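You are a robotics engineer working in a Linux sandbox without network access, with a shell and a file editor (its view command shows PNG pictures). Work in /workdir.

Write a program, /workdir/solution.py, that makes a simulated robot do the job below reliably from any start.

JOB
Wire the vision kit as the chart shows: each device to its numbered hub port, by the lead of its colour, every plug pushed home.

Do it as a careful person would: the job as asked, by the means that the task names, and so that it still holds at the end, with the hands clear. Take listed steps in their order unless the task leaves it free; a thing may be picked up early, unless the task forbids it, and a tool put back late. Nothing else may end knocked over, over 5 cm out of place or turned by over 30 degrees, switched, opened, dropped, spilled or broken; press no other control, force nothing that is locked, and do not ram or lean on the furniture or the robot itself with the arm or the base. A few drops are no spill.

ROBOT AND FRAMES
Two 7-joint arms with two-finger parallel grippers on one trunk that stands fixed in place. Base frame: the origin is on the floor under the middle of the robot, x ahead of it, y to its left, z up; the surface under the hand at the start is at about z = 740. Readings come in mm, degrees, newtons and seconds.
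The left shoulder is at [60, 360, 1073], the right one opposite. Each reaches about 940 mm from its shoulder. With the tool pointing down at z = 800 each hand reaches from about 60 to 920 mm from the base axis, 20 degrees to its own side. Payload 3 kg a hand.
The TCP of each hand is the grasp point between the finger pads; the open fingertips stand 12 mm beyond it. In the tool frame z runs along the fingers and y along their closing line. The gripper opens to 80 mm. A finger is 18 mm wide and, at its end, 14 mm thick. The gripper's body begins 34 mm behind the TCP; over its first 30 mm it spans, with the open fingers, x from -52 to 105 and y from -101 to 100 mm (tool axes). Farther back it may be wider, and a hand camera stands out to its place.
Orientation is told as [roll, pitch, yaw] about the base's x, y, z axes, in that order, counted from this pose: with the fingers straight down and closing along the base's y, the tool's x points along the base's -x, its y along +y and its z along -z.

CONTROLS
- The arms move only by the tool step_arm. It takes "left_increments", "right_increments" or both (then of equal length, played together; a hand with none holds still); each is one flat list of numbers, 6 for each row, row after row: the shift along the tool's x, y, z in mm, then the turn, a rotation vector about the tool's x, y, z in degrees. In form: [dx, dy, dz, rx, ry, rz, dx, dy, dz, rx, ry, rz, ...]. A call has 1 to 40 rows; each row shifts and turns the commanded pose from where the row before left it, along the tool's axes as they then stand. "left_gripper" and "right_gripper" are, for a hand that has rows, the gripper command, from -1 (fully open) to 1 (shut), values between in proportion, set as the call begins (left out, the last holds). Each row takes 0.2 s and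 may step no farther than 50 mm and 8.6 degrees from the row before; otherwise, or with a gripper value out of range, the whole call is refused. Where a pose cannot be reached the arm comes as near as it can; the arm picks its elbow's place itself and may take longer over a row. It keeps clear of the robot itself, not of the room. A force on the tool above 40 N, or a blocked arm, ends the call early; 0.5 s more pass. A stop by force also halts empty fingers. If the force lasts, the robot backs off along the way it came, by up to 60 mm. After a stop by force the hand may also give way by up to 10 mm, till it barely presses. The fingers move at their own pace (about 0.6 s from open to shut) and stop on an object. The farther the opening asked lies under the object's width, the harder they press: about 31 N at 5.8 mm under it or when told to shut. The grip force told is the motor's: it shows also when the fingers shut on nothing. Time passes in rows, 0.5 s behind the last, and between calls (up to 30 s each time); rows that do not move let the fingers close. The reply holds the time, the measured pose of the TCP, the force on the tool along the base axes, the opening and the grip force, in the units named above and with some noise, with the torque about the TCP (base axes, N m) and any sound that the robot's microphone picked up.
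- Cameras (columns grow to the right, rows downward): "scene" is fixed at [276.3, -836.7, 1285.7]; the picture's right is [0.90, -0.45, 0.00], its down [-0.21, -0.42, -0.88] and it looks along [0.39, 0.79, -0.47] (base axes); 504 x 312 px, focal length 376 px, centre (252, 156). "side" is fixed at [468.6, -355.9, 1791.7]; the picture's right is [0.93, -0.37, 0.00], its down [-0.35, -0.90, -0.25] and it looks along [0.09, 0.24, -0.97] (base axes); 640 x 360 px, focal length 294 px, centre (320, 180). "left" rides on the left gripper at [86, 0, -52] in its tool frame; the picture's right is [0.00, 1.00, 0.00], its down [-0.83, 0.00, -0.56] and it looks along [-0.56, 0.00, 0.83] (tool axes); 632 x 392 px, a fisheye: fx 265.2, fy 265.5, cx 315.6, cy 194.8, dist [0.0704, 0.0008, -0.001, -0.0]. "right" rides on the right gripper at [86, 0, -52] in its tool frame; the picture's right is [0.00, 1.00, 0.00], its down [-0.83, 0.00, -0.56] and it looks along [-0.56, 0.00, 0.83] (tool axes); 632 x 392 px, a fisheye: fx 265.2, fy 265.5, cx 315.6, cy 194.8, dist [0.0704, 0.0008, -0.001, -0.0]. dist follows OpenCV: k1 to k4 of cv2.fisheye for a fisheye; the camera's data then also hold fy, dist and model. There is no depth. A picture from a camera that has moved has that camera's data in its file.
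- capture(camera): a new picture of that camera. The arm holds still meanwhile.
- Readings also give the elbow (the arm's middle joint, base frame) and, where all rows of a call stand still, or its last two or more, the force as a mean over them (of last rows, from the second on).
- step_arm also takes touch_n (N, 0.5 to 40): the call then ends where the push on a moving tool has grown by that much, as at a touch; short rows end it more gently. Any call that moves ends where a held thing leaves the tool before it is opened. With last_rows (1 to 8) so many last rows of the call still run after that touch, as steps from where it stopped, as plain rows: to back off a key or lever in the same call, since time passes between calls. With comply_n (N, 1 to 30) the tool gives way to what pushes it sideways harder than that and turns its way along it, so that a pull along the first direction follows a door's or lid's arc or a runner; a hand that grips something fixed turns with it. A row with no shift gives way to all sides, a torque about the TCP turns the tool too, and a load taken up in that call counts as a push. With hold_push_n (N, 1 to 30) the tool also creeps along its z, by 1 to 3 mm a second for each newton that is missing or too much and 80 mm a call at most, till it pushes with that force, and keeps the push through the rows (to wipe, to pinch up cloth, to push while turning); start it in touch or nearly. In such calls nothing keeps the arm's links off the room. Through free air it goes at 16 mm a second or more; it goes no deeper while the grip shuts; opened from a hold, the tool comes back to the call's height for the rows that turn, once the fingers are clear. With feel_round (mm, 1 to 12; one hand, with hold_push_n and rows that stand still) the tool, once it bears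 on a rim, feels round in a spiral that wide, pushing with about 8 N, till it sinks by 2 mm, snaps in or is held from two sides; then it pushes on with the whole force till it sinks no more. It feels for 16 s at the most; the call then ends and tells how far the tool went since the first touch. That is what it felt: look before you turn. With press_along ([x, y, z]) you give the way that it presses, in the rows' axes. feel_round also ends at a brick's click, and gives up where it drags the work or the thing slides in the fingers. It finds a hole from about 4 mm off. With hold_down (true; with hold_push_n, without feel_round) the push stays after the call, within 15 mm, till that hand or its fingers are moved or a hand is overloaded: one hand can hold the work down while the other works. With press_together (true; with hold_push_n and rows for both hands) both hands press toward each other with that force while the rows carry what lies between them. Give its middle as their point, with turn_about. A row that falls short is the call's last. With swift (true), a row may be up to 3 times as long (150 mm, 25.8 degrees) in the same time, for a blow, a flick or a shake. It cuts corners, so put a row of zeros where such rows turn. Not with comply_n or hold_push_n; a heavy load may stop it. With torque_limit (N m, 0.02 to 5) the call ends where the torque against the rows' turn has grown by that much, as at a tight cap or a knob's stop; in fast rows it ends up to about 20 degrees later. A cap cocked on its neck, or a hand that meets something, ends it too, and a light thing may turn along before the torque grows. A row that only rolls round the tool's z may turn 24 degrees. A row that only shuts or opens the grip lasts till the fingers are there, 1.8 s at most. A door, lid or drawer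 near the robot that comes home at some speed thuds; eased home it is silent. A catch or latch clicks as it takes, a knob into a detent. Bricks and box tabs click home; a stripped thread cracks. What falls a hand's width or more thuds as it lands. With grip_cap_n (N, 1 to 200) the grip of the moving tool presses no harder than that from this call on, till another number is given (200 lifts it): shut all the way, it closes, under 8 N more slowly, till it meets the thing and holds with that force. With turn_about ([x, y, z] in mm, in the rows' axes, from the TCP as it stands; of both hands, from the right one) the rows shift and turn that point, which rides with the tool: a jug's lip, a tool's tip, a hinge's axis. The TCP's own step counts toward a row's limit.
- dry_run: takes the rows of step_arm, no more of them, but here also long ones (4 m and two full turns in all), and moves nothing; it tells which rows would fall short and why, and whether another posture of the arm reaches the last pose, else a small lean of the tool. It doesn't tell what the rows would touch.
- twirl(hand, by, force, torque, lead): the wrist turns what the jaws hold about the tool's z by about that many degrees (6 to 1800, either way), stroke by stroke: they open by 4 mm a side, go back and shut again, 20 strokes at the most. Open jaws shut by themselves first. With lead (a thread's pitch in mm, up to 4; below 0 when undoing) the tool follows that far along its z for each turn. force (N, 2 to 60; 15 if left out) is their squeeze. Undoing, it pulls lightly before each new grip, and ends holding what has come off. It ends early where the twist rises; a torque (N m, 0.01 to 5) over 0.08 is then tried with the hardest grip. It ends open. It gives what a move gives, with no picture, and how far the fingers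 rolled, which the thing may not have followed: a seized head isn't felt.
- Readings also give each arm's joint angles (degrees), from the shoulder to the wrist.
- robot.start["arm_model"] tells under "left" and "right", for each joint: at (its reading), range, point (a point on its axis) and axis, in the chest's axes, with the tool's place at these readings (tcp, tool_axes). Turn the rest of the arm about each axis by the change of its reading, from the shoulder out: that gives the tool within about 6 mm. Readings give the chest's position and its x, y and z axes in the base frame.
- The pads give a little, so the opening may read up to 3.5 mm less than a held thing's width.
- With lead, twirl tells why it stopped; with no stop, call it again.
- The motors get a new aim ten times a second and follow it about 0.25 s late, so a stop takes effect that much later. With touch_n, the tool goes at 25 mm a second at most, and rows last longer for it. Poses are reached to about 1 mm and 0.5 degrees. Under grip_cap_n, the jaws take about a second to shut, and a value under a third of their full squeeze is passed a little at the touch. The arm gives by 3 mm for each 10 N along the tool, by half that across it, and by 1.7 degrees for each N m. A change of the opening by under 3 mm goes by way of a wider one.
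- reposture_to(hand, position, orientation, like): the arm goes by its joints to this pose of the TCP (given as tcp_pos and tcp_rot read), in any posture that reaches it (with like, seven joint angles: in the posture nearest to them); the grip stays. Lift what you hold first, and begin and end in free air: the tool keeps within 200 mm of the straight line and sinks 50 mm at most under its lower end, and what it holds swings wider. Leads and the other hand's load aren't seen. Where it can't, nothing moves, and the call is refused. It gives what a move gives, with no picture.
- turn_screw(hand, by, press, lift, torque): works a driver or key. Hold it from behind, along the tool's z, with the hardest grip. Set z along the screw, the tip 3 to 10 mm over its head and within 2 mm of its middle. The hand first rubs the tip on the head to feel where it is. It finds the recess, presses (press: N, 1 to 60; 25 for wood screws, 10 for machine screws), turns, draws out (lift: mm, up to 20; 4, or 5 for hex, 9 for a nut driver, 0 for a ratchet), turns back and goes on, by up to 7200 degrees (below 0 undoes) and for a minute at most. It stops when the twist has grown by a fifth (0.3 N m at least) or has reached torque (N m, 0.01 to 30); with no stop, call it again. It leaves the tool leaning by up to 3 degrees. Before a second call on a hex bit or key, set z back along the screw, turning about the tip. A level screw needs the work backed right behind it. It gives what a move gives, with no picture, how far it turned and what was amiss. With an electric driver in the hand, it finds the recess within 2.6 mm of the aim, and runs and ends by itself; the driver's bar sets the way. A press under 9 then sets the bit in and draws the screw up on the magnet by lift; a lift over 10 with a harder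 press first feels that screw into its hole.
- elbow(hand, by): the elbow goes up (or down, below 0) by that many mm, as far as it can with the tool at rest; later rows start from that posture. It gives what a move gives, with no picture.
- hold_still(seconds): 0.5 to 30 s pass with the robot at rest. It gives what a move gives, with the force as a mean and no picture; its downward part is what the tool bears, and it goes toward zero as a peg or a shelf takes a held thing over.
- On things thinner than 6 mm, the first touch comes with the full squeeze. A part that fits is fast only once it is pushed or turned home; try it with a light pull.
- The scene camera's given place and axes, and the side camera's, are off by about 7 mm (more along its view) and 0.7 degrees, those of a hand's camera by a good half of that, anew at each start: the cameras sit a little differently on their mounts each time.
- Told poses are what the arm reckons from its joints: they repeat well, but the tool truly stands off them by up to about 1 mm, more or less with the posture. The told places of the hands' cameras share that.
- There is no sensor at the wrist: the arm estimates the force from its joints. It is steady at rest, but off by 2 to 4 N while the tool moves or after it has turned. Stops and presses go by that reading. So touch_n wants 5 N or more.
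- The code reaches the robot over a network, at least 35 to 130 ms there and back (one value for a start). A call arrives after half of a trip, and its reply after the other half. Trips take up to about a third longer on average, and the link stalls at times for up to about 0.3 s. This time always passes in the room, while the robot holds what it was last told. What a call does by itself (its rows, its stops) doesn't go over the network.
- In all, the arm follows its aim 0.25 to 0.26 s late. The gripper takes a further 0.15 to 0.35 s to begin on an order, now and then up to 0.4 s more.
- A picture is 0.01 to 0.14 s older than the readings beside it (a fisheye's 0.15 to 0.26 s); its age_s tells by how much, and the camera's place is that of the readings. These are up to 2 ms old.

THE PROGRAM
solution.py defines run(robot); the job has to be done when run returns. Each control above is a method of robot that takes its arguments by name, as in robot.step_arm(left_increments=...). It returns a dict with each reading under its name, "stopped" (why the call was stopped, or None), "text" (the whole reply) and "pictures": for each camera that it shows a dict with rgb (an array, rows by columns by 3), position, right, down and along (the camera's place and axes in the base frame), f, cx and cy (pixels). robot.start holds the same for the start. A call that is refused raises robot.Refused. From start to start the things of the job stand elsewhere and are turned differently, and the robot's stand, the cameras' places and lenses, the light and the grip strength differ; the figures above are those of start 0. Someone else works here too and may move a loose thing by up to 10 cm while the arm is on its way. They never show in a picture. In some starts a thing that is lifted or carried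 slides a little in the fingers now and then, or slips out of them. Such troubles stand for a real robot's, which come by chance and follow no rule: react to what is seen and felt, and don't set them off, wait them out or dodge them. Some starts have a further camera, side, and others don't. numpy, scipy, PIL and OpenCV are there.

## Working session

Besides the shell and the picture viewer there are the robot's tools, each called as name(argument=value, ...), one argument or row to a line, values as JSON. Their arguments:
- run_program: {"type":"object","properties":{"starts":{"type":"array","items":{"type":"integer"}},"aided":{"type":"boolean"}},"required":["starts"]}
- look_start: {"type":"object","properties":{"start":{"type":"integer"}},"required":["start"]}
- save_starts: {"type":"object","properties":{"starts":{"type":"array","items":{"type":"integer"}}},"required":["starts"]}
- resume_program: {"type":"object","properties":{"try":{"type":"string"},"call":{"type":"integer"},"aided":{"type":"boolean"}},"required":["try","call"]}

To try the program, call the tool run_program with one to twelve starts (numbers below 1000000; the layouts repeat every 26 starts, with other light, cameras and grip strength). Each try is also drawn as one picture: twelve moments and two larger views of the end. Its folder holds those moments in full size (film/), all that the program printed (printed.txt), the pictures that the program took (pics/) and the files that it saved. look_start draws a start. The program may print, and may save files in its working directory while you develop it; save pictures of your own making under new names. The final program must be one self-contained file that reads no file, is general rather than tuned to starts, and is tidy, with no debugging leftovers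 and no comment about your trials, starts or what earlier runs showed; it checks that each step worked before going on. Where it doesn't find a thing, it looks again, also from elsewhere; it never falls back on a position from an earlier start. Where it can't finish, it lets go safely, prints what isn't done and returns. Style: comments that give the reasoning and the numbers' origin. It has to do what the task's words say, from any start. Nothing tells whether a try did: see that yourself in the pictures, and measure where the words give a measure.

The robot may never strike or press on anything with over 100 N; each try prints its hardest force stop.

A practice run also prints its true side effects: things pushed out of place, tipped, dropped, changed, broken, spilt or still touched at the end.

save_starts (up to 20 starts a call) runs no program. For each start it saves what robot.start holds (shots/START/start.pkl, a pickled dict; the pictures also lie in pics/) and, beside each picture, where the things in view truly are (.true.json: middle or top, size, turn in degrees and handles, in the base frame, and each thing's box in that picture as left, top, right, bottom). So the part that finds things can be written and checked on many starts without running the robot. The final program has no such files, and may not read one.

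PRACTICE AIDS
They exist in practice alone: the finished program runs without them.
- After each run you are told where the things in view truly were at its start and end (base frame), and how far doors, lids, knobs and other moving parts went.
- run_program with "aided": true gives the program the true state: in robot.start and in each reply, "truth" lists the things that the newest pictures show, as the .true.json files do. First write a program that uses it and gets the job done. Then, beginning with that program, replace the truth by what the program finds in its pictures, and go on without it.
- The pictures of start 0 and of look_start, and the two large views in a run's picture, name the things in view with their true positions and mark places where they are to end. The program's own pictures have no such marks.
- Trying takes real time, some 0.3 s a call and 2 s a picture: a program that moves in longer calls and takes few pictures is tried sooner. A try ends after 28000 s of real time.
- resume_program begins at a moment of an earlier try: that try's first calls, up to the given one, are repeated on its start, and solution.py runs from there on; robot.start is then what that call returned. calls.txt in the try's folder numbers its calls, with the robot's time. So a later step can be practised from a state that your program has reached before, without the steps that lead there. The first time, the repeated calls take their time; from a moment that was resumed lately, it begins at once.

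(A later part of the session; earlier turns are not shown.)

```bash
cd /workdir; ls; ls runs | tail -20; wc -l dev/src/*.py dev/*.py; cat dev/build.sh; cat dev/devtail.py
```

```text
__pycache__
dev
pics
runs
shots
solution.py
start0
view
006_start0
007_start0
008_start16
008_start3
010_start0
010_start10
010_start11
010_start12
010_start16
010_start17
010_start20
010_start21
010_start22
010_start3
010_start4
010_start6
011_start0
011_start1
011_start2
011_start3
   206 dev/src/10_head.py
   182 dev/src/20_view.py
   123 dev/src/30_hand.py
   117 dev/src/40_kit.py
   133 dev/src/50_chart.py
   161 dev/src/60_leads.py
   298 dev/src/70_plan.py
   286 dev/src/80_job.py
    45 dev/ba0.py
    36 dev/base0.py
    28 dev/cam.py
    25 dev/col.py
    13 dev/data.py
    57 dev/devtail.py
    16 dev/draw.py
    32 dev/e1.py
    33 dev/e2.py
    22 dev/e3.py
    48 dev/e4.py
    36 dev/e5.py
    20 dev/e6.py
    13 dev/m2.py
    28 dev/meas.py
    19 dev/mont.py
    37 dev/replay.py
    10 dev/sh.py
  1563 dev/sol.py
    11 dev/t_chart.py
    12 dev/t_kit.py
    25 dev/t_leads.py
    13 dev/t_noise.py
    20 dev/t_pad.py
    48 dev/t_pad2.py
    16 dev/t_plan.py
    14 dev/top.py
  3746 total
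#!/bin/bash
# usage: build.sh [final | extra.py]
cd /workdir
if [ "$1" = final ]; then cat dev/src/*.py | grep -v '#DEV$' > solution.py
else cat dev/src/*.py $1 dev/devtail.py > solution.py; cat dev/src/*.py $1 dev/devtail.py > dev/sol.py; fi
python3 -m py_compile solution.py


# ---- development harness (not part of the final program) ----
import pickle as _pk, time as _tm
np.set_printoptions(precision=1, suppress=True, linewidth=200)
_REC = []
def log(*a):
    t = next((r[2]['time_s'] for r in _REC[::-1] if isinstance(r[2], dict) and 'time_s' in r[2]), 0)
    print(f'[{len(_REC)} {t:.0f}s]', *[round(float(x), 2) if isinstance(x, (float, np.floating)) else x for x in a], flush=True)
class _Recorder:
    def __init__(s, robot): s.r = robot; s.start = robot.start; s.Refused = robot.Refused
    def __getattr__(s, n):
        def f(**kw):
            try: r = getattr(s.r, n)(**kw)
            except s.Refused as e:
                _REC.append((n, kw, str(e))); log('REFUSED', n, e); raise
            q = {k: v for k, v in r.items() if k not in ('pictures', 'text')}
            q['pictures'] = {c: {k: v for k, v in p.items() if k != 'rgb'} for c, p in r.get('pictures', {}).items()}
            _REC.append((n, dict(kw), q))
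            if (r.get('heard') or r.get('stopped')) and not (r.get('heard') == 'snap' and 'it sank' in (r.get('stopped') or '')): log('   !', n, r.get('heard'), (r.get('stopped') or '')[:130])
            return r
        return f
_C={'red':(255,0,0),'yellow':(255,255,0),'green':(0,255,0),'blue':(0,140,255),'purple':(255,0,255),'white':(255,255,255)}
def dev_scene(job, leads, colour, plan, k=1.2):
    views = leads[colour].views; y0 = views[1].camera.at[1]
    W, H = int(520*k), int(400*k)
    P = lambda p: np.int32(np.stack([(y0+260-p[...,1])*k, (100-p[...,0])*k], -1).round())
    px = np.float32(views[1].project(lattice(100-np.arange(H)/k, y0+260-np.arange(W)/k, [2]))).reshape(H, W, 2)
    im = (cv2.remap(views[1].rgb, px, None, 1)*.7).astype(np.uint8)
    for b in [*KIT_BOXES, *(PLUG_BOX+seat_of(s) for s in job.seated)]: cv2.rectangle(im, *map(tuple, P(b).tolist()), (0,110,110))
    for c, l in leads.items():
        for p, q in zip(l.points, P(l.points).tolist()): cv2.circle(im, tuple(q), 0 if p[2] < 14 else 1, _C[c])
    for pl in leads[colour].plugs:
        cv2.polylines(im, [P(pl.pose.outer([[-13,6.5,0],[13,6.5,0],[22,0,0],[13,-6.5,0],[-13,-6.5,0]]))], True, (0,255,255))
        for p in pl.cord[::3]: cv2.circle(im, tuple(P(p).tolist()), 3, (0,0,0))
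    text = f'{len(_REC)} {colour} none'
    if plan:
        g = plan.grasp; kind = plan.socket or ('tow', 'lay')[g.held is not None]
        yaw = lambda p: round(float(wrap(heading(p.axes[:, 1])-90)))
        text = f'{len(_REC)} {colour} {kind} {g.hand.name} c{plan.cost:.1f}'
        log('ACT', text, g.pose.at, 'yaw', yaw(g.pose), 'tilt', round(float(np.degrees(np.arccos(-g.pose.axes[2,2])))), 'open', g.opening, '->', plan.route[-1].at, yaw(plan.route[-1]), 'z', plan.route[1].at[2])
        for pose, col in ((g.pose, (255,150,0)), (plan.route[-1], (150,150,255))):
            for lo, hi in [*finger_boxes(g.opening)[:2], *HAND_BOXES[[0,4]]][:4 if pose is g.pose else 2]:
                cv2.polylines(im, [cv2.convexHull(P(pose.outer(lattice(*zip(lo, hi)))))], True, col)
    else: log('NOPLAN', colour)
    cv2.putText(im, text, (4, H-8), 0, .6, (255,255,255), 1)
    cv2.imwrite(f'{_OUT}act_{len(_REC):04d}.jpg', im[..., ::-1], [1, 92])
_OUT = ''
_run = globals().get('run')
def run(robot):
    t = _tm.time()
    try: _run(_Recorder(robot))
    finally:
        log('real', _tm.time() - t, 'cpu', _tm.process_time())
        if getattr(robot, 'replay', False) is not True:
            _pk.dump((robot.start, _REC), open('rec.pkl', 'wb'))
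            print('\n' * 2100 + '.')
```

```bash
cd /workdir; cat dev/src/10_head.py dev/src/20_view.py dev/src/30_hand.py
```

```text
"""Wire the vision kit as its chart shows.

The program finds the row of devices, calibrates both hand cameras, and reads the chart against
the devices' name plates. Then it repeats: look at a lead, choose one action (plug in, lay a
plug down elsewhere, or tow the lead by its cord), do it, and check it. At the end it looks at
all twelve sockets again.

Lengths are in mm, angles in degrees. All planning is in the kit's frame: the origin lies on the
table under the middle of the hub's face, x points into the sockets, y to the left and z up.
Sizes of the kit and the leads were measured in calibrated pictures; those of the hand come from
the robot's description and from pictures of one hand taken by the other.
"""
import itertools
from collections import Counter, namedtuple
from functools import cached_property

import cv2
import numpy as np
from scipy import ndimage
from scipy.optimize import least_squares, linear_sum_assignment
from scipy.spatial import cKDTree
from scipy.spatial.transform import Rotation

# --------------------------------------------------------------------------------------------
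# The things
# --------------------------------------------------------------------------------------------

TABLE_Z = 740.0        # as the task tells it; refined from the sockets' height
BENCH_DEPTH = 285.0    # table top in front of the kit
SOCKET_Z = 45.0
DEVICES = {"LIGHT A": 340.0, "CAMERA": 255.0, "INFEED": 170.0,
           "OUTFEED": -170.0, "ENCODER": -255.0, "LIGHT B": -340.0}
PORTS = {f"HUB {n}": 34.0 * (3.5 - n) for n in range(1, 7)}
SOCKETS = {**DEVICES, **PORTS}    # name: y

# A plug's own frame sits in the middle of its square body, with x toward the pin.
PLUG_HALF = np.array([13.0, 6.5, 6.5])
PIN_LENGTH = 9.5
BOOT_END = -24.0
CORD_RADIUS = 2.2
CORD_LENGTH = 360.0

# Hue and saturation once a picture is balanced so that the table is grey.
TINTS = {"red": (4, 0.75), "yellow": (47, 0.79), "green": (136, 0.60), "blue": (218, 0.75),
         "purple": (275, 0.51), "orange": (23, 0.80), "teal": (180, 0.58)}
COLOURS = ("red", "yellow", "green", "blue", "purple", "white")


def box(x, y, z):
    """An axis-parallel box as its low and high corner, from three ranges."""
    return np.sort(np.array([x, y, z], float), axis=1).T


def kit_parts():
    """The fixed kit as (box, colours of lead that cannot be told from that part)."""
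    light = [((-1, 24), 15, (28, 123), {"white"})]
    bodies = {
        "LIGHT A": light,
        "LIGHT B": light,
        "CAMERA": [((0, 42), 21, (28, 77), set()), ((6, 38), 8, (77, 123), set()),
                   ((9, 35), 16, (77, 123), set())],
        "INFEED": [((0, 34), 12, (28, 82), {"blue", "red", "purple"})],
        "OUTFEED": [((0, 34), 12, (28, 82), {"red", "yellow"})],
        "ENCODER": [((0, 45), 15, (28, 58), {"white"}), ((2, 56), 27, (58, 88), set()),
                    ((25, 33), 4, (88, 108), {"white"})]}
    stand = [((-1, 61), 37, (0, 4), {"white"}), ((43, 55), 34, (4, 8), {"white"}),
             ((0, 4), 33, (0, 28), {"white"}), ((4, 26), 13, (0, 28), {"white"})]
    parts = [(box((0, 88), (-109, 109), (0, 16)), set()),
             (box((0, 88), (-109, 109), (16, 79)), {"white"}),
             (box((6, 88), (-132, 132), (0, 8)), {"white"})]
    for name, y in DEVICES.items():
        parts += [(box(x, (y - half, y + half), z), alike)
                  for x, half, z, alike in stand + bodies[name]]
    return parts


PLUG_BOX = box((BOOT_END, PLUG_HALF[0] + PIN_LENGTH), (-7, 7), (-7, 7))
KIT_PARTS = kit_parts()
KIT_BOXES = np.array([part for part, _ in KIT_PARTS])

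# The hand, in tool axes. First the outline that the camera sees of a shut finger's rubber pad.
PAD_EDGES = np.array([[(8.8, 2.5, 9.5), (8.8, 9.5, 9.5)], [(8.8, 9.7, 9.5), (8.8, 9.8, -5.8)],
                      [(8.8, 8.8, -5.8), (-8.8, 8.8, -5.8)], [(-8.8, 8.5, -5.8), (-8.8, 2, -5.8)]])
PAD_BACK, FINGERTIP = -5.8, 12.0
HAND_BOXES = np.array([
    box((-20, 20), (-102, 102), (-110, -34)),     # gripper body
    box((-52, -20), (-18, 18), (-78, -41)),       # block opposite the camera
    box((-46, 46), (-60, 60), (-190, -95)),       # flange
    box((20, 80), (-6, 6), (-92, -64)),           # camera bracket
    box((73, 107), (-13, 13), (-76, -55)),        # camera, a cube standing on its edge
    box((84, 96), (-13, 13), (-55, -45))])
FULL_OPENING = 80.0


def finger_boxes(opening):
    """Both fingers at this opening: the 14 mm tip, then the shank, which widens to 26 mm."""
    half = opening / 2
    steps = [(9, 0, 14.5, (PAD_BACK, FINGERTIP)), (9.5, 7, 20, (-13, PAD_BACK)),
             (11, 10, 26, (-36, -13))]
    return np.array([box((-x, x), (side * (half + inner), side * (half + outer)), z)
                     for x, inner, outer, z in steps for side in (-1, 1)])


class Trouble(Exception):
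    """The job cannot go on."""


# --------------------------------------------------------------------------------------------
# Geometry
# --------------------------------------------------------------------------------------------

X, Y, Z = np.eye(3)


def turn(vector):
    """Rotation matrix of a rotation vector."""
    return cv2.Rodrigues(np.radians(np.asarray(vector, float)))[0]


def wrap(angle):
    return (angle + 180.0) % 360.0 - 180.0


def heading(vector):
    return np.degrees(np.arctan2(vector[..., 1], vector[..., 0]))


def length(vector):
    return np.linalg.norm(vector, axis=-1)


def unit(vector):
    return vector / (length(vector)[..., None] + 1e-9)


def lattice(*ranges):
    """All combinations of the ranges' values, one in each row."""
    return np.stack(np.meshgrid(*ranges, indexing="ij"), -1).reshape(-1, len(ranges)).astype(float)


class Pose:
    """A frame given by its origin and its axes (columns) in an outer frame."""

    def __init__(self, at=(0, 0, 0), axes=np.eye(3)):
        self.at = np.array(at, float)
        self.axes = np.array(axes, float)

    def __matmul__(self, inner):
        return Pose(self.outer(inner.at), self.axes @ inner.axes)

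    def outer(self, points):
        return np.asarray(points) @ self.axes.T + self.at

    def inner(self, points):
        return (np.asarray(points) - self.at) @ self.axes

    def inverse(self):
        return Pose(self.inner(np.zeros(3)), self.axes.T)

    def shifted(self, by):
        return Pose(self.at + by, self.axes)

    def at_height(self, z):
        return self.shifted((z - self.at[2]) * Z)

    def turn_to(self, other):
        return Rotation.from_matrix(self.axes.T @ other.axes).as_rotvec(degrees=True)

    def steps_to(self, other, shift, angle):
        """Poses on the straight way to the other one, at most so many mm and degrees apart."""
        way, spin = other.at - self.at, self.turn_to(other)
        count = max(1, int(np.ceil(max(length(way) / shift, length(spin) / angle))))
        return [Pose(self.at + way * k / count, self.axes @ turn(spin * k / count))
                for k in range(1, count + 1)]


def tool_pose(at, yaw=0.0, tilt=0.0):
    """The tool with its camera behind it, facing `yaw`, its fingers swung forward by `tilt`."""
    return Pose(at, turn(yaw * Z) @ turn(-tilt * Y) @ np.diag([-1.0, 1.0, -1.0]))


def seat_of(socket):
    """The middle of a plug that is pushed home."""
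    return np.array([-PLUG_HALF[0], SOCKETS[socket], SOCKET_Z])


def ray_span(origin, rays, bounds):
    """Where rays enter and leave boxes; a ray misses if it would leave before it enters."""
    rays = np.where(np.abs(rays) < 1e-6, 1e-6, rays)
    low, high = (bounds[..., 0, :] - origin) / rays, (bounds[..., 1, :] - origin) / rays
    return np.minimum(low, high).max(-1), np.maximum(low, high).min(-1)


def grown(boxes, margin):
    return boxes + np.array([[-margin], [margin]])


def gap(pose, boxes, fixed):
    """The least gap between boxes that ride with the pose and fixed ones (separating axes)."""
    own = pose.axes.T
    axes = np.concatenate([np.eye(3), own, unit(np.cross(np.eye(3)[:, None], own)).reshape(9, 3)])
    apart = np.abs((pose.outer(boxes.mean(1)) @ axes.T)[:, None] - fixed.mean(1) @ axes.T)
    sizes = (np.ptp(boxes, axis=1) @ np.abs(own @ axes.T))[:, None] + np.ptp(fixed, axis=1) @ np.abs(axes.T)
    return (apart - sizes / 2).max(-1).min()


# --------------------------------------------------------------------------------------------
# Pictures
# --------------------------------------------------------------------------------------------

# The rims of a unit cube's faces, in short pieces because a fisheye bends straight lines.
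SQUARE = np.transpose([np.interp(np.arange(32) / 8, range(5), side)
                       for side in ([0, 1, 1, 0, 0], [0, 0, 1, 1, 0])])
CUBE_FACES = np.array([np.insert(SQUARE, axis, end, 1) for axis in range(3) for end in (0, 1)])


class Lens:
    """OpenCV's fisheye model."""

    def __init__(self, picture):
        self.focal = np.array([picture["f"], picture["fy"]])
        self.centre = np.array([picture["cx"], picture["cy"]])
        self.series = np.append(np.asarray(picture["dist"])[::-1], 1.0)
        rows, columns = picture["rgb"].shape[:2]
        flat = (np.stack(np.meshgrid(range(columns), range(rows)), -1) - self.centre) / self.focal
        bent = angle = length(flat)[..., None]
        for _ in range(15):
            angle = bent / np.polyval(self.series, angle ** 2)
        self.rays = np.concatenate([unit(flat) * np.sin(angle), np.cos(angle)], -1)
        self.rays = self.rays.astype(np.float32)
        # The image circle is as wide as the picture; its rim is blurred.
        self.unlit = bent[..., 0] * self.focal[0] > columns / 2 - 8

    def project(self, points):
        angle = np.arctan2(length(points[..., :2]), points[..., 2])[..., None]
        bent = angle * np.polyval(self.series, np.minimum(angle, 1.5) ** 2)
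        return self.centre + self.focal * bent * unit(points[..., :2])


def sample(image, pixels, outside=0.0):
    """Interpolated values of a one-channel image at (column, row) places."""
    return ndimage.map_coordinates(np.asarray(image, np.float32), [pixels[..., 1], pixels[..., 0]],
                                   order=1, cval=outside)


def blur(image, sigma):
    return cv2.GaussianBlur(np.asarray(image, np.float32), (0, 0), sigma)


def widened(mask, pixels):
    disc = cv2.getStructuringElement(cv2.MORPH_ELLIPSE, (2 * pixels + 1,) * 2)
    return cv2.dilate(mask.astype(np.uint8), disc) > 0


def blobs(mask, least):
    """The connected patches of at least so many pixels, largest first, as (column, row) lists."""
    count, labels, stats, _ = cv2.connectedComponentsWithStats(mask.astype(np.uint8))
    areas = stats[:, cv2.CC_STAT_AREA]
    return [np.argwhere(labels == k)[:, ::-1]
            for k in sorted(range(1, count), key=lambda k: -areas[k]) if areas[k] >= least]


# depth: pixels within the lead's outline (negative outside); blind: where it could be unseen.
Evidence = namedtuple("Evidence", "depth blind")


class View:
    """One picture of a hand's camera."""

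    def __init__(self, hand, picture):
        self.hand, self.lens = hand, hand.lens
        self.rgb = np.asarray(picture["rgb"], np.uint8)
        self.told_camera = Pose(picture["position"], np.transpose(
            [picture["right"], picture["down"], picture["along"]]))
        self.told_tool = hand.told_pose()
        self.opening = hand.opening()
        self.evidences = {}

    @property
    def camera(self):
        return self.hand.kit.inverse() @ self.told_camera @ self.hand.mount

    @property
    def tool(self):
        return self.hand.kit.inverse() @ self.told_tool

    def project(self, points):
        return self.lens.project(self.camera.inner(points))

    def pixel_size(self, points):
        return length(points - self.camera.at) / self.lens.focal[0]

    def rays(self, pixels):
        return self.lens.rays[pixels[..., 1], pixels[..., 0]] @ self.camera.axes.T

    def at_height(self, pixels, z):
        """Where the pixels' rays come down to that height (very far off if they don't)."""
        rays, origin = self.rays(pixels), self.camera.at
        return origin + rays * ((z - origin[2]) / np.minimum(rays[..., 2], -1e-3))[..., None]

    def flattened(self, origin, right, down, size):
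        """The brightness over a plane; right and down are one pixel's steps."""
        places = lattice(range(size[1]), range(size[0])) @ np.array([down, right]) + origin
        return sample(self.brightness, self.project(places)).reshape(size[::-1])

    def outline(self, boxes, frame=Pose()):
        """The pixels that these boxes, given in that frame, cover."""
        mask = np.zeros(self.rgb.shape[:2], np.uint8)
        for low, high in boxes:
            for face in self.project(frame.outer(low + CUBE_FACES * (high - low))):
                cv2.fillPoly(mask, [np.int32(face.round())], 1)
        return mask > 0

    @cached_property
    def brightness(self):
        return self.rgb.max(2).astype(np.float32)

    @cached_property
    def hidden(self):
        """Pixels that show the hand itself, or nothing."""
        boxes = [*grown(finger_boxes(self.opening), 0.5), grown(HAND_BOXES[0], 3)]
        return self.outline(boxes, self.tool) | self.lens.unlit

    @cached_property
    def kit_outlines(self):
        """For each colour, the pixels where the kit looks like it; under None, the whole kit."""
        return {key: self.outline([grown(bounds, 1.5) for bounds, alike in KIT_PARTS
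                                   if key is None or key in alike]) for key in (None, *COLOURS)}

    @cached_property
    def hsv(self):
        """Hue, saturation and value, with the table in front of the kit as neutral grey."""
        pixels = np.argwhere(~self.hidden)[::23, ::-1]
        x, y, _ = self.at_height(pixels, 0.0).T
        pixels = pixels[(x < -20) & (x > 15 - BENCH_DEPTH) & (np.abs(y) < 550)]
        if len(pixels) > 500:
            self.hand.grey = np.median(self.rgb[pixels[:, 1], pixels[:, 0]], axis=0) + 0.5
        return cv2.cvtColor(blur(self.rgb / self.hand.grey, 0.6), cv2.COLOR_RGB2HSV)

    def tinted(self, tint):
        """Pixels of that hue with a good half of its saturation."""
        hue, saturation = TINTS[tint]
        spread = 11 if hue < 60 else 20    # red, orange and yellow lie close together
        h, s, v = cv2.split(self.hsv)
        return ((np.abs(wrap(h - hue)) < spread) & (s > 0.56 * saturation) & (s * v > 0.14)
                & ~self.lens.unlit)

    @cached_property
    def leads(self):
        """The pixels of each lead. White is what is far brighter than the table around it."""
        _, saturation, value = cv2.split(self.hsv)
        masks = {}
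        for colour in TINTS.keys() & COLOURS:
            # Blur spreads a strong colour; a third of its strength still keeps the shaded sides.
            strength = saturation * value * self.tinted(colour)
            masks[colour] = strength > cv2.dilate(strength, np.ones((7, 7))) / 3
        plain = ~widened(np.any(list(masks.values()), axis=0), 1) & ~self.hidden
        table = open_table = (plain & ~self.kit_outlines[None])[::4, ::4]
        coarse = value[::4, ::4]
        for _ in range(3):
            level = (blur(coarse * table, 6) + 1e-3) / (blur(table, 6) + 1e-3)
            table = open_table & (coarse < 1.25 * level)
        # The white lead is about 2.1 times as bright as the table, its shaded sides 1.2 times.
        glow = value / cv2.resize(level, value.shape[::-1]) * (plain & (saturation < 0.27))
        masks["white"] = (glow > 1.2) & widened(glow > 1.45, 3)
        return {colour: masks[colour] & ~self.kit_outlines[colour] for colour in COLOURS}

    def evidence(self, colour):
        """What the picture tells of one lead."""
        if colour not in self.evidences:
            own = self.leads[colour]
            others = np.any([mask for key, mask in self.leads.items() if key != colour], axis=0)
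            blind = (widened(others, 2) | self.hidden | self.kit_outlines[colour]) & ~own
            inside, outside = (cv2.distanceTransform(np.uint8(mask), cv2.DIST_L2, 5)
                               for mask in (own, ~own))
            depth = blur(np.where(own, inside - 0.5, 0.5 - np.minimum(outside, 99)), 0.6)
            self.evidences[colour] = Evidence(depth, blind.astype(np.float32))
        return self.evidences[colour]

    def depth_in(self, colour, points):
        """How many mm the points seem to lie within the lead's outline; NaN if it can't be told."""
        evidence, pixels = self.evidence(colour), self.project(points)
        depth = sample(evidence.depth, pixels) * self.pixel_size(points)
        behind_kit = (points[..., 0] > 0) & (sample(self.kit_outlines[None], pixels) > 0.5)
        blind = (sample(evidence.blind, pixels, 1.0) > 0.5) | (behind_kit & (depth < 0))
        return np.where(blind, np.nan, depth)


# --------------------------------------------------------------------------------------------
# Moving a hand
# --------------------------------------------------------------------------------------------

ROW_TIME = 0.2
STILL_ROW = [0.0] * 6
TRAVEL_Z = 170.0    # with the TCP this high the hand clears the whole kit


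class Hand:
    """One arm with its gripper and camera. Its methods take and give poses in the kit's frame."""

    def __init__(self, robot, name, kit):
        self.robot, self.name = robot, name
        self.side = 1 if name == "left" else -1
        self.reply = robot.start
        self.lens = Lens(robot.start["pictures"][name])
        self.shoulder = np.add(robot.start["chest position"],
                               robot.start["arm_model"][name]["point"][0])
        self.kit = kit        # as this arm reckons it, which takes up the arm's own error
        self.mount = Pose()   # the true camera in the frame of the told one
        self.grey = np.full(3, 90.0)
        self.aim = self.told_pose()

    def reading(self, key):
        return np.array(self.reply[f"{self.name}_{key}"], float)

    def told_pose(self):
        spin = Rotation.from_euler("xyz", self.reading("tcp_rot"), degrees=True).as_matrix()
        return Pose(self.reading("tcp_pos"), spin @ tool_pose(np.zeros(3)).axes)

    def pose(self):
        return self.kit.inverse() @ self.told_pose()

    def opening(self):
        return float(self.reading("gripper_width"))

    def holds(self, plug):
        """Whether the shut fingers stand as wide as a plug, or else a cord; the pads give 1 mm."""
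        return 10.5 < self.opening() < 14.5 if plug else 1.5 < self.opening() < 6.5

    def heard(self, sound):
        return sound in str(self.reply.get("heard", ""))

    def reaches(self, pose):
        """Whether the arm gets there with some slack in its elbow and its last joint.

        By the arm's model the wrist lies 207 mm behind the TCP and 88 mm to the side, at most
        719 mm from the shoulder, and the last joint turns 119 degrees outward, 209 inward.
        """
        x, y, z = (self.kit @ pose).inner(self.shoulder) + 207 * Z
        outward = self.side * np.degrees(np.arctan2(y, x))
        return np.hypot(np.hypot(x, y) - 88, z) < 708 and -150 < outward < 108

    def play(self, rows, opening=None, **options):
        """Send rows, 40 at a time. True if they all ran."""
        if opening is not None:
            options[f"{self.name}_gripper"] = float(1 - 2 * opening / FULL_OPENING)
        for first in range(0, len(rows), 40):
            options[f"{self.name}_increments"] = np.ravel(rows[first:first + 40]).tolist()
            self.reply = self.robot.step_arm(**options)
            if self.reply["stopped"]:
                self.aim = self.told_pose()
                return False
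        return True

    def move(self, *poses, speed=200.0, rest=1, **options):
        """Go through the poses on straight lines, then stand for `rest` rows. True if there."""
        rows = []
        for pose in poses:
            for step in self.aim.steps_to(self.kit @ pose, speed * ROW_TIME, 8.0):
                rows.append([*self.aim.inner(step.at), *self.aim.turn_to(step)])
                self.aim = step
        if not self.play(rows + [STILL_ROW] * rest, **options):
            return False
        reached = self.told_pose()
        if length(reached.at - self.aim.at) > 4 or length(reached.turn_to(self.aim)) > 3:
            self.aim = reached    # the arm fell short, and its aim stays where it got
            return False
        return True

    def grip(self, opening):
        """Set the fingers. They may take 0.75 s to begin, so wait till they stand."""
        self.play([STILL_ROW] * 3, opening)
        if abs(self.opening() - opening) > 2 and self.reading("finger_force") < 10:
            self.play([STILL_ROW] * 3, opening)

    def unwind(self):
        """Bring the elbow back up and the wrist back behind the hand; they drift with use."""
        joints = self.reading("joint angles")
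        if abs(joints[2]) < 30 and abs(joints[4]) < 30:
            return
        bearing = -self.side * heading(self.aim.at - self.shoulder)
        like = [bearing, 30, 0, 100, 0, 50, bearing + self.side * self.reading("tcp_rot")[2]]
        try:
            self.reply = self.robot.reposture_to(
                hand=self.name, position=self.reading("tcp_pos").tolist(),
                orientation=self.reading("tcp_rot").tolist(), like=[float(a) for a in like])
        except self.robot.Refused:
            return
        self.aim = self.told_pose()

    def look(self):
        return View(self, self.robot.capture(camera=self.name)["pictures"][self.name])

    def look_from(self, *poses, **options):
        # Two still rows, because the picture is up to 0.26 s older than the pose told with it.
        self.move(*poses, rest=2, **options)
        return self.look()

    def rise(self):
        if self.pose().at[2] < TRAVEL_Z - 5:
            self.move(self.pose().at_height(TRAVEL_Z), rest=0)

    def park(self):
        """Rise, and stand before the own shoulder, out of the other arm's way."""
        spot = self.kit.inverse() @ tool_pose(self.shoulder + [380, self.side * 50, -10])
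        if length(self.pose().at - spot.at) > 10:
            self.rise()
            self.move(spot, speed=240)
```

```bash
cd /workdir; cat dev/src/40_kit.py dev/src/50_chart.py dev/src/60_leads.py
```

```text
# --------------------------------------------------------------------------------------------
# Finding the kit and calibrating the cameras
# --------------------------------------------------------------------------------------------

def locate_kit(views):
    """The kit's frame, to about 1 cm, in the frame that the views use. None if it isn't seen.

    The outfeed sensor is the only orange thing; the row is turned and shifted about it till
    the blue sensor, the hub's teal stripe and the encoder's teal drum fall into place too.
    """
    sensor = lattice((8, 26), (-7, 7), (40, 72))
    marks = [("orange", sensor + DEVICES["OUTFEED"] * Y), ("blue", sensor + DEVICES["INFEED"] * Y),
             ("teal", lattice([0], np.linspace(-100, 100, 11), [8])),
             ("teal", lattice((15, 43), (-14, 14), [74]) + DEVICES["ENCODER"] * Y)]
    maps = [{tint: blur(view.tinted(tint), 2) for tint, _ in marks} for view in views]
    shifts = lattice(np.arange(-24, 25, 3), np.arange(-18, 19, 3), [0])
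    best, best_score = None, 0.5
    for seer in views:
        for patch in blobs(seer.tinted("orange"), 30)[:3]:
            spot = seer.at_height(patch.mean(0).astype(int), 60.0)
            for yaw in np.arange(-60, 60.1, 1.0):
                axes = turn(yaw * Z)
                origins = spot - axes @ [17, DEVICES["OUTFEED"], 60] + shifts
                places = [(tint, origins[:, None] + points @ axes.T) for tint, points in marks]
                hits = np.array([[sample(tints[tint], view.project(points)).mean(1)
                                  for view, tints in zip(views, maps)] for tint, points in places])
                scores = (hits.max(1) + hits.mean(1)).mean(0) / 2
                if scores.max() > best_score:
                    best, best_score = Pose(origins[scores.argmax()], axes), scores.max()
    return best


def pad_edges(opening):
    """Points on the four straight edges that outline each pad, and each edge's direction."""
    points, along = [], []
    for side, edge in itertools.product((1, -1), PAD_EDGES):
        first, last = (edge + opening / 2 * Y) * [1, side, 1]
        for share in np.linspace(0.2, 0.8, 7):
            points.append(first + share * (last - first))
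            along.append(side * unit(last - first))
    return np.array(points), np.array(along)


def find_pads(views):
    """Where the black pads' edges lie in pictures taken at one opening.

    Returns the edge points in the told camera's frame, their pixels and the outward normals.
    """
    view = views[0]
    # The pads stay while the background changes, so the brightest of all views isolates them.
    image = np.log(blur(np.max([v.brightness for v in views], axis=0), 0.7) + 8)
    to_camera = view.told_camera.inverse() @ view.told_tool
    points, along = pad_edges(view.opening)
    ahead, points = to_camera.outer(points + along), to_camera.outer(points)
    normals = unit(view.lens.project(ahead) - view.lens.project(points)) @ [[0, -1], [1, 0]]
    shifts = lattice(np.arange(-12, 12.1, 0.8), np.arange(-12, 12.1, 0.8), np.arange(-20, 21, 2))
    pixels = view.lens.project(points - shifts[:, None])
    contrast = sample(image, pixels + 2 * normals) - sample(image, pixels - 2 * normals)
    pixels = pixels[np.minimum(contrast, 0.6).mean(1).argmax()]
    offsets = np.arange(-3.5, 3.6, 0.25)
    profiles = np.exp(sample(image, pixels[:, None] + offsets[:, None] * normals[:, None]))
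    rise = np.maximum(np.gradient(profiles, axis=1), 0) ** 2 + 1e-9
    return points, pixels + normals * (rise @ offsets / rise.sum(1))[:, None], normals


def find_socket(view, socket, within):
    """The pixel of an empty socket's middle, looked for within so many mm; None if not seen."""
    scale = 3    # pixels per mm
    centre = np.array([0, SOCKETS[socket], SOCKET_Z])
    if unit(centre - view.camera.at)[0] < 0.6:
        return None
    # A black hole of 3 mm radius in a metal rim; the hub's ports have a dark ring around that.
    reach, shades = (11, [0, 0.6, 0.2, 1]) if socket in PORTS else (6, [0, 1, 0.8, 0.8])
    radius = np.hypot(*np.mgrid[(slice(-reach * scale, reach * scale + 1),) * 2]) / scale
    pattern = blur(np.take(shades, np.digitize(radius, [3, 4, 8.5])), 0.5 * scale)
    half = within + reach
    face = view.flattened(centre + half * (Y + Z), -Y / scale, -Z / scale,
                          (2 * half * scale + 1,) * 2)
    match = cv2.matchTemplate(face, pattern, cv2.TM_CCOEFF_NORMED)
    fine = cv2.resize(match, None, fx=5, fy=5, interpolation=cv2.INTER_CUBIC)
    _, score, _, peak = cv2.minMaxLoc(blur(fine, 3))
    right, down = (np.array(peak) - 2) / 5 / scale - within
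    return view.project(centre - right * Y - down * Z) if score > 0.7 else None


def calibrate(hand, views):
    """Fit the camera's mount and the kit's frame to the pads and the sockets. True if they fit.

    The pads tie the camera to the fingers; the sockets, seen from several places, fix its
    angles and the kit's place.
    """
    pad_points, pad_pixels, normals = find_pads(views)
    for within in (14, 4):
        seen = [(view, [0, SOCKETS[socket], SOCKET_Z], pixel)
                for view in views for socket in SOCKETS
                if (pixel := find_socket(view, socket, within)) is not None]
        if len(seen) < 8:
            return False

        def frames(v, kit=hand.kit):
            return Pose(v[:3], turn(v[3:6])), kit @ Pose(v[6:9], turn([v[9], 0, v[10]]))

        def errors(v):
            mount, kit = frames(v)
            sockets = [hand.lens.project((view.told_camera @ mount).inner(kit.outer(at))) - pixel
                       for view, at, pixel in seen]
            pads = ((hand.lens.project(mount.inner(pad_points)) - pad_pixels) * normals).sum(1)
            # The mount's angles are off by about 0.4 degrees, and the table is level.
            return np.concatenate([*sockets, pads, v[3:6], 3 * v[9:10]])

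        fit = least_squares(errors, np.zeros(11), loss="soft_l1", f_scale=0.4)
        hand.mount, hand.kit = frames(fit.x)
    sockets, pads = np.split(np.abs(fit.fun[:-4]), [2 * len(seen)])
    log("calibrated", hand.name, len(seen), fit.x[:6], hand.kit.at, Pose().turn_to(hand.kit), np.median(sockets), np.median(pads))  #DEV
    return np.median(sockets) < 0.5 and np.median(pads) < 0.5


# --------------------------------------------------------------------------------------------
# Reading the chart
# --------------------------------------------------------------------------------------------

# The chart's type is a bold Helvetica. OpenCV's letters are near enough once they have its
# widths, but its digits are not, so they are given as strokes: x, y pairs, 100 high.
LETTER_WIDTHS = {" ": 20, "I": 20, "L": 68, "F": 70, "E": 76, "T": 78, "A": 92, "O": 95, "M": 96}
DIGIT_STROKES = {
    "1": (10, 24, 36, 8, 36, 92, 8, 92, 62, 92),
    "2": (9, 27, 15, 14, 33, 8, 51, 13, 57, 28, 48, 46, 18, 72, 8, 92, 60, 92),
    "3": (9, 22, 33, 8, 50, 13, 55, 30, 30, 48, 50, 54, 58, 70, 51, 87, 30, 92, 8, 76),
    "4": (48, 92, 48, 8, 6, 72, 62, 72),
    "5": (57, 8, 15, 8, 11, 48, 33, 39, 52, 47, 58, 66, 51, 85, 30, 92, 8, 78),
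    "6": (55, 19, 38, 8, 19, 14, 9, 48, 14, 80, 34, 92, 53, 84, 58, 66, 52, 48, 36, 43, 12, 56)}


def printed(text):
    """The text as the chart would print it."""
    line = []
    for character in text:
        if character in DIGIT_STROKES:
            stroke = np.int32(DIGIT_STROKES[character]).reshape(-1, 2)
            glyph = cv2.polylines(np.zeros((100, 67), np.uint8), [stroke], False, 1, 17)
        else:
            glyph = cv2.putText(np.zeros((160, 160), np.uint8), character, (20, 120),
                                cv2.FONT_HERSHEY_SIMPLEX, 4, 1, 17)
            left, top, width, height = cv2.boundingRect(glyph)
            glyph = cv2.resize(glyph[top:top + height + 1, left:left + width + 1],
                               (LETTER_WIDTHS.get(character, 83), 100))
        line += [glyph, np.zeros((100, 13), np.uint8)]
    return np.hstack(line)


def lettering(ink):
    """A line of print, cut to its ink and brought to one size."""
    def extent(profile, share):
        inked = np.flatnonzero(profile >= share * profile.max())
        return slice(inked[0], inked[-1] + 1)

    ink = ink[extent(ink.mean(1), 0.4)]
    ink = ink[:, extent(ink.max(0), 0.55)]
    return cv2.resize(ink.astype(np.float32), (100, 20), interpolation=cv2.INTER_AREA)


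def read_words(fields, words):
    """Which of the words each field of dark print shows, and how well they match (up to 1).

    The match is 0 if two fields could about as well be read the other way round.
    """
    def likeness(line, model):
        # The last character counts as much as the whole: only it tells HUB 3 from HUB 5.
        return np.mean([cv2.matchTemplate(np.pad(line, 2)[:, first:], model[:, first:],
                                          cv2.TM_CCOEFF_NORMED).max() for first in (0, 80)])

    lines = [lettering(np.clip(0.88 - field / (np.percentile(field, 85) + 1), 0, 1))
             for field in fields]
    models = [blur(lettering(printed(word)), 1) for word in words]
    match = np.array([[likeness(line, model) for model in models] for line in lines])
    order = linear_sum_assignment(-match)[1]
    chosen = np.diag(match[:, order])
    loss = chosen[:, None] - match[:, order]
    margin = (loss + loss.T + np.eye(len(words))).min()
    if chosen.mean() > 0.65: log("read", order, chosen.mean(), margin)  #DEV
    return [words[k] for k in order], chosen.mean() * (margin > 0.08)


def read_plates(views):
    """{name on a plate: the socket above that plate}, or None if they can't be read."""
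    fields = []
    for y in DEVICES.values():
        view = min(views, key=lambda view, y=y: length(view.camera.at - y * Y))
        # The print is 56 mm wide and runs from 10 to 22 mm above the table.
        fields.append(view.flattened(np.array([0, y + 30, 23.5]), -Y / 4, -Z / 4, (240, 60)))
    names, match = read_words(fields, list(DEVICES))
    return dict(zip(names, DEVICES)) if match > 0.55 else None


def chart_bars(view):
    """Both ends of each coloured lead drawn on the chart, top one first.

    They are given on an upright plane 1 mm before the camera, where straight lines are straight.
    """
    bars = {}
    for colour in COLOURS:
        if colour not in TINTS:
            continue
        for patch in blobs(widened(view.tinted(colour), 2), 150):
            rays = view.rays(patch[view.tinted(colour)[patch[:, 1], patch[:, 0]]])
            flat = rays[:, 1:] / np.maximum(rays[:, :1], 0.1)
            _, (long, wide), (along, _) = np.linalg.svd(flat - flat.mean(0), full_matrices=False)
            behind_kit = view.at_height(patch, 0.0)[:, 0].min() > 120
            if behind_kit and long > 6 * wide and abs(along[0]) > 0.8:
                along = along * np.sign(-along[0])
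                ends = np.percentile((flat - flat.mean(0)) @ along, [1, 99])
                bars[colour] = flat.mean(0) + ends[:, None] * along
                break
    return dict(sorted(bars.items(), key=lambda bar: -bar[1][:, 1].mean()))


def read_chart(view):
    """{colour: (device, port)} as the chart shows it, or None if it can't be read here.

    Each row holds a device's name, a drawn lead and a port. The five coloured leads give the
    chart's perspective; the white one has no tint, so its row is tried in every place.
    """
    bars = chart_bars(view)
    if len(bars) < len(COLOURS) - 1:
        return None
    best, best_match = None, 0.7
    for white_row in range(len(COLOURS)):
        colours = list(bars)
        colours.insert(white_row, "white")
        ends = [(end, colours.index(colour)) for colour in bars for end in (0.0, 1.0)]
        warp, _ = cv2.findHomography(np.array(ends), np.concatenate(list(bars.values())))
        if warp is None:
            continue

        def column(left, right, warp=warp):
            """Every row's field between these places, counted in lengths of the drawn lead."""
            for row in range(len(COLOURS)):
                grid = np.meshgrid(np.arange(left, right, 0.004), row + np.arange(-0.62, 0.3, 0.02))
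                flat = cv2.perspectiveTransform(np.dstack(grid), warp)
                yield sample(view.brightness, view.project(view.camera.at + np.insert(flat, 0, 1, 2)))

        if white_row == 2: view.fields = list(column(-0.85, -0.04)) + list(column(1.04, 1.68))  #DEV
        devices, device_match = read_words(column(-0.85, -0.04), list(DEVICES))
        ports, port_match = read_words(column(1.04, 1.68), list(PORTS))
        if min(device_match, port_match) > best_match:
            best = dict(zip(colours, zip(devices, ports)))
            best_match = min(device_match, port_match)
    return best


# --------------------------------------------------------------------------------------------
# Seeing the leads
# --------------------------------------------------------------------------------------------

# A plug as three convex pieces: the body with its 1.5 mm bevels, the boot, and the cord's start.
BODY_CORNERS = (lattice(*[(-1, 1)] * 3)[:, None] * (PLUG_HALF - 1.5 + 1.5 * np.eye(3))).reshape(-1, 3)
RING = np.array([turn(angle * X) @ Y for angle in range(0, 360, 30)])
PLUG_PIECES = [BODY_CORNERS, np.concatenate([5 * RING - 12 * X, 3 * RING + BOOT_END * X]),
               np.concatenate([CORD_RADIUS * RING + x * X for x in (-15, -45)])]
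# Points well inside a plug, and just outside it.
PLUG_CORE = np.concatenate([lattice(range(-10, 11, 4), (-4, 4), [0]),
                            lattice(range(-31, -14, 2), [0], [0])])
PLUG_HALO = np.concatenate([lattice((-8, 0, 8), (-12, 12), [0]), lattice([20], (-5, 0, 5), [0]),
                            lattice((-28, -23), (-8, 8), [0]), [[26, 0, 0]]])

# pose: where the plug lies; cord: the way its cord runs from the boot, a point every 5 mm.
Plug = namedtuple("Plug", "pose cord")


def plug_pose(at, yaw, pitch=0.0):
    return Pose(at, turn(yaw * Z) @ turn(-pitch * Y))


def centre_line(views, colour):
    """Points along the middle of a lead, and its radius at each.

    Each pixel on the middle of its outline is followed along its ray to the height at which
    the other views see the lead's middle too.
    """
    heights = np.arange(CORD_RADIUS, 75, 1.5)
    found = [np.zeros((0, 4))]
    for view in views:
        depth = view.evidence(colour).depth
        crest = (depth > 0.6) & (depth > cv2.morphologyEx(depth, cv2.MORPH_OPEN, np.ones((3, 3))) + 0.3)
        pixels = np.argwhere(crest)[::2, ::-1]
        if len(pixels) == 0:
            continue
        points = np.stack([view.at_height(pixels, z) for z in heights], 1)
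        radii = depth[pixels[:, 1], pixels[:, 0]][:, None] * view.pixel_size(points)
        seen = np.array([other.depth_in(colour, points) for other in views if other is not view])
        misses = np.nan_to_num(np.clip(np.minimum(radii, 6.5) - seen, 0, 8), nan=1.2).mean(0)
        # What no other view confirms is taken to lie on the table, as most of a lead does.
        misses[:, 1:] += 9 * np.isnan(seen).all(0)[:, 1:]
        best = np.arange(len(pixels)), (misses + 0.015 * heights).argmin(1)
        found.append(np.column_stack([points[best], radii[best]])[misses[best] < 2])
    found = np.concatenate(found)
    x, y, _, radius = found.T
    # The chart, with its drawn leads, stands behind the middle of the row.
    found = found[(x > -BENCH_DEPTH) & (x < np.where(np.abs(y) < 330, 88, 200)) & (np.abs(y) < 630)
                  & (radius < 14)]
    return found[:, :3], found[:, 3]


def plug_likeness(views, colour, places, axes):
    """How much a plug with these axes is seen at each place: 1 at best, about 0.3 on a cord."""
    def filled(points):
        seen = np.array([view.depth_in(colour, places[:, None] + points @ axes.T) for view in views])
        return np.nan_to_num(np.clip(np.fmin.reduce(seen) / 2 + 0.5, 0, 1), nan=0.5).mean(1)

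    return 2 * filled(PLUG_CORE) - filled(PLUG_HALO) - 1


def outside_plug(view, pose, pixels):
    """How many mm the pixels lie outside the outline of a plug at that pose."""
    distances = []
    for piece in PLUG_PIECES:
        corners = view.project(pose.outer(piece))
        hull = corners[cv2.convexHull(np.float32(corners), returnPoints=False)[:, 0]]
        outward = unit(np.roll(hull, -1, 0) - hull) @ [[0, -1], [1, 0]]
        distances.append((pixels @ outward.T - (hull * outward).sum(1)).max(1))
    return np.min(distances, axis=0) * view.pixel_size(pose.at)


def fit_plug(views, colour, pose):
    """Shift and turn a plug till its outline lies on the lead's edge in all views."""
    edges = []
    for view in views:
        depth, blind = view.evidence(colour)
        pixels = np.argwhere((np.abs(depth) < 0.6) & ~widened(blind, 1))[:, ::-1]
        pixels = pixels[length(pixels - view.project(pose.at)) * view.pixel_size(pose.at) < 28]
        edges.append((view, pixels, depth[pixels[:, 1], pixels[:, 0]] * view.pixel_size(pose.at)))

    def errors(v, lying):
        # v[5] takes up an outline that is seen a little too wide or too narrow all round.
        misses = [outside_plug(view, plug_pose(v[:3], *v[3:5]), pixels) + depth - v[5]
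                  for view, pixels, depth in edges]
        flat = np.repeat([0.5 * (v[2] - lying), 0.1 * v[4]], 40) if lying else [0.1 * v[4]]
        return np.concatenate([*misses, flat, [0.1 * (v[2] - pose.at[2]), 2 * v[5]]])

    def fitted(guess, tolerance, lying=None):
        return least_squares(errors, guess, args=[lying], loss="cauchy", f_scale=tolerance,
                             x_scale=[1, 1, 2, 5, 8, 0.5], max_nfev=12, ftol=2e-3).x

    v = fitted([*pose.at, heading(pose.axes[:, 0]), 0, 0], 1.5)
    # The shaded foot of a plug is often missed, which makes it seem up to 5 mm too high.
    lying = next((z for z in (PLUG_HALF[2], SOCKET_Z) if -9 < v[2] - z < 6 and abs(v[4]) < 10), None)
    if lying:
        v[2], v[4] = lying, 0
    v = fitted(v, 0.8, lying)
    return plug_pose(v[:3], *v[3:5])


def follow_cord(points, pose):
    """The cord behind a plug, as far as it can be followed; it may be hidden for 25 mm."""
    cord, way, unseen = [pose.outer(BOOT_END * X)], -pose.axes[:, 0], 0
    # Heights are measured less well than places, so they count less.
    squash = np.array([1, 1, 0.3])
    while unseen <= 5 and len(cord) < CORD_LENGTH / 5:
        ahead = cord[-1] + 5 * way
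        near = points[length((points - ahead) * squash) < 4 + unseen]
        unseen = 0 if len(near) else unseen + 1
        if len(near):
            aside = np.median(near, axis=0) - ahead
            ahead = ahead + aside - (aside @ way) * way
        cord.append(ahead)
        way = unit(way + unit((cord[-1] - cord[max(len(cord) - 3, 0)]) * squash))
    return np.array(cord[:len(cord) - unseen])


class Lead:
    """One lead as a few views show it."""

    def __init__(self, views, colour):
        self.views, self.colour = views, colour
        self.points, self.radii = centre_line(views, colour)

    def fills(self, socket):
        """Whether a plug of this lead sticks in that socket, or the views can't tell."""
        depths = np.array([view.depth_in(self.colour, seat_of(socket) + PLUG_CORE) for view in self.views])
        log("    fills", socket, np.mean(depths < -2), np.mean(depths > 0)) if np.mean(depths < -2) > 0.05 or np.mean(depths > 0) < 0.3 else 0  #DEV
        return np.sum(depths < -2) <= np.sum(depths > 0) / 2

    @cached_property
    def plugs(self):
        """The plugs that lie about loose: at most two."""
        thick = self.points[np.argsort(-self.radii)[:np.sum(self.radii > 4.8)]]
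        for socket in SOCKETS:
            thick = thick[length(thick - seat_of(socket)) > 22]
        nudges = lattice((-8, -4, 0, 4, 8), (-3, 0, 3), [0])
        found = []
        while len(thick):
            group = length((thick - thick[0]) * [1, 1, 0.5]) < 12
            spot, thick = np.median(thick[group], axis=0), thick[~group]
            tries = []
            for yaw in range(0, 360, 15):
                pose = plug_pose(spot, yaw)
                scores = plug_likeness(self.views, self.colour, pose.outer(nudges), pose.axes)
                tries.append((scores.max(), pose @ Pose(nudges[scores.argmax()])))
            score, pose = max(tries, key=lambda tried: tried[0])
            if score > 0.25:
                pose = fit_plug(self.views, self.colour, pose)
                found.append((plug_likeness(self.views, self.colour, pose.at[None], pose.axes)[0], pose))
                thick = thick[(np.abs(pose.inner(thick)) > PLUG_HALF + [6, 0, 10]).any(1)]
        plugs = []
        for score, pose in sorted(found, key=lambda tried: -tried[0]):
            if score > 0.5 and all(length(pose.at - plug.pose.at) > 11 for plug in plugs):
                plugs.append(Plug(pose, follow_cord(self.points, pose)))
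        log("   ", self.colour, [(round(float(s), 2), *p.at.round().astype(int).tolist(), round(float(heading(p.axes[:, 0]))), round(float(57 * p.axes[2, 0]))) for s, p in found], [len(p.cord) * 5 for p in plugs])  #DEV
        return plugs[:2]
```

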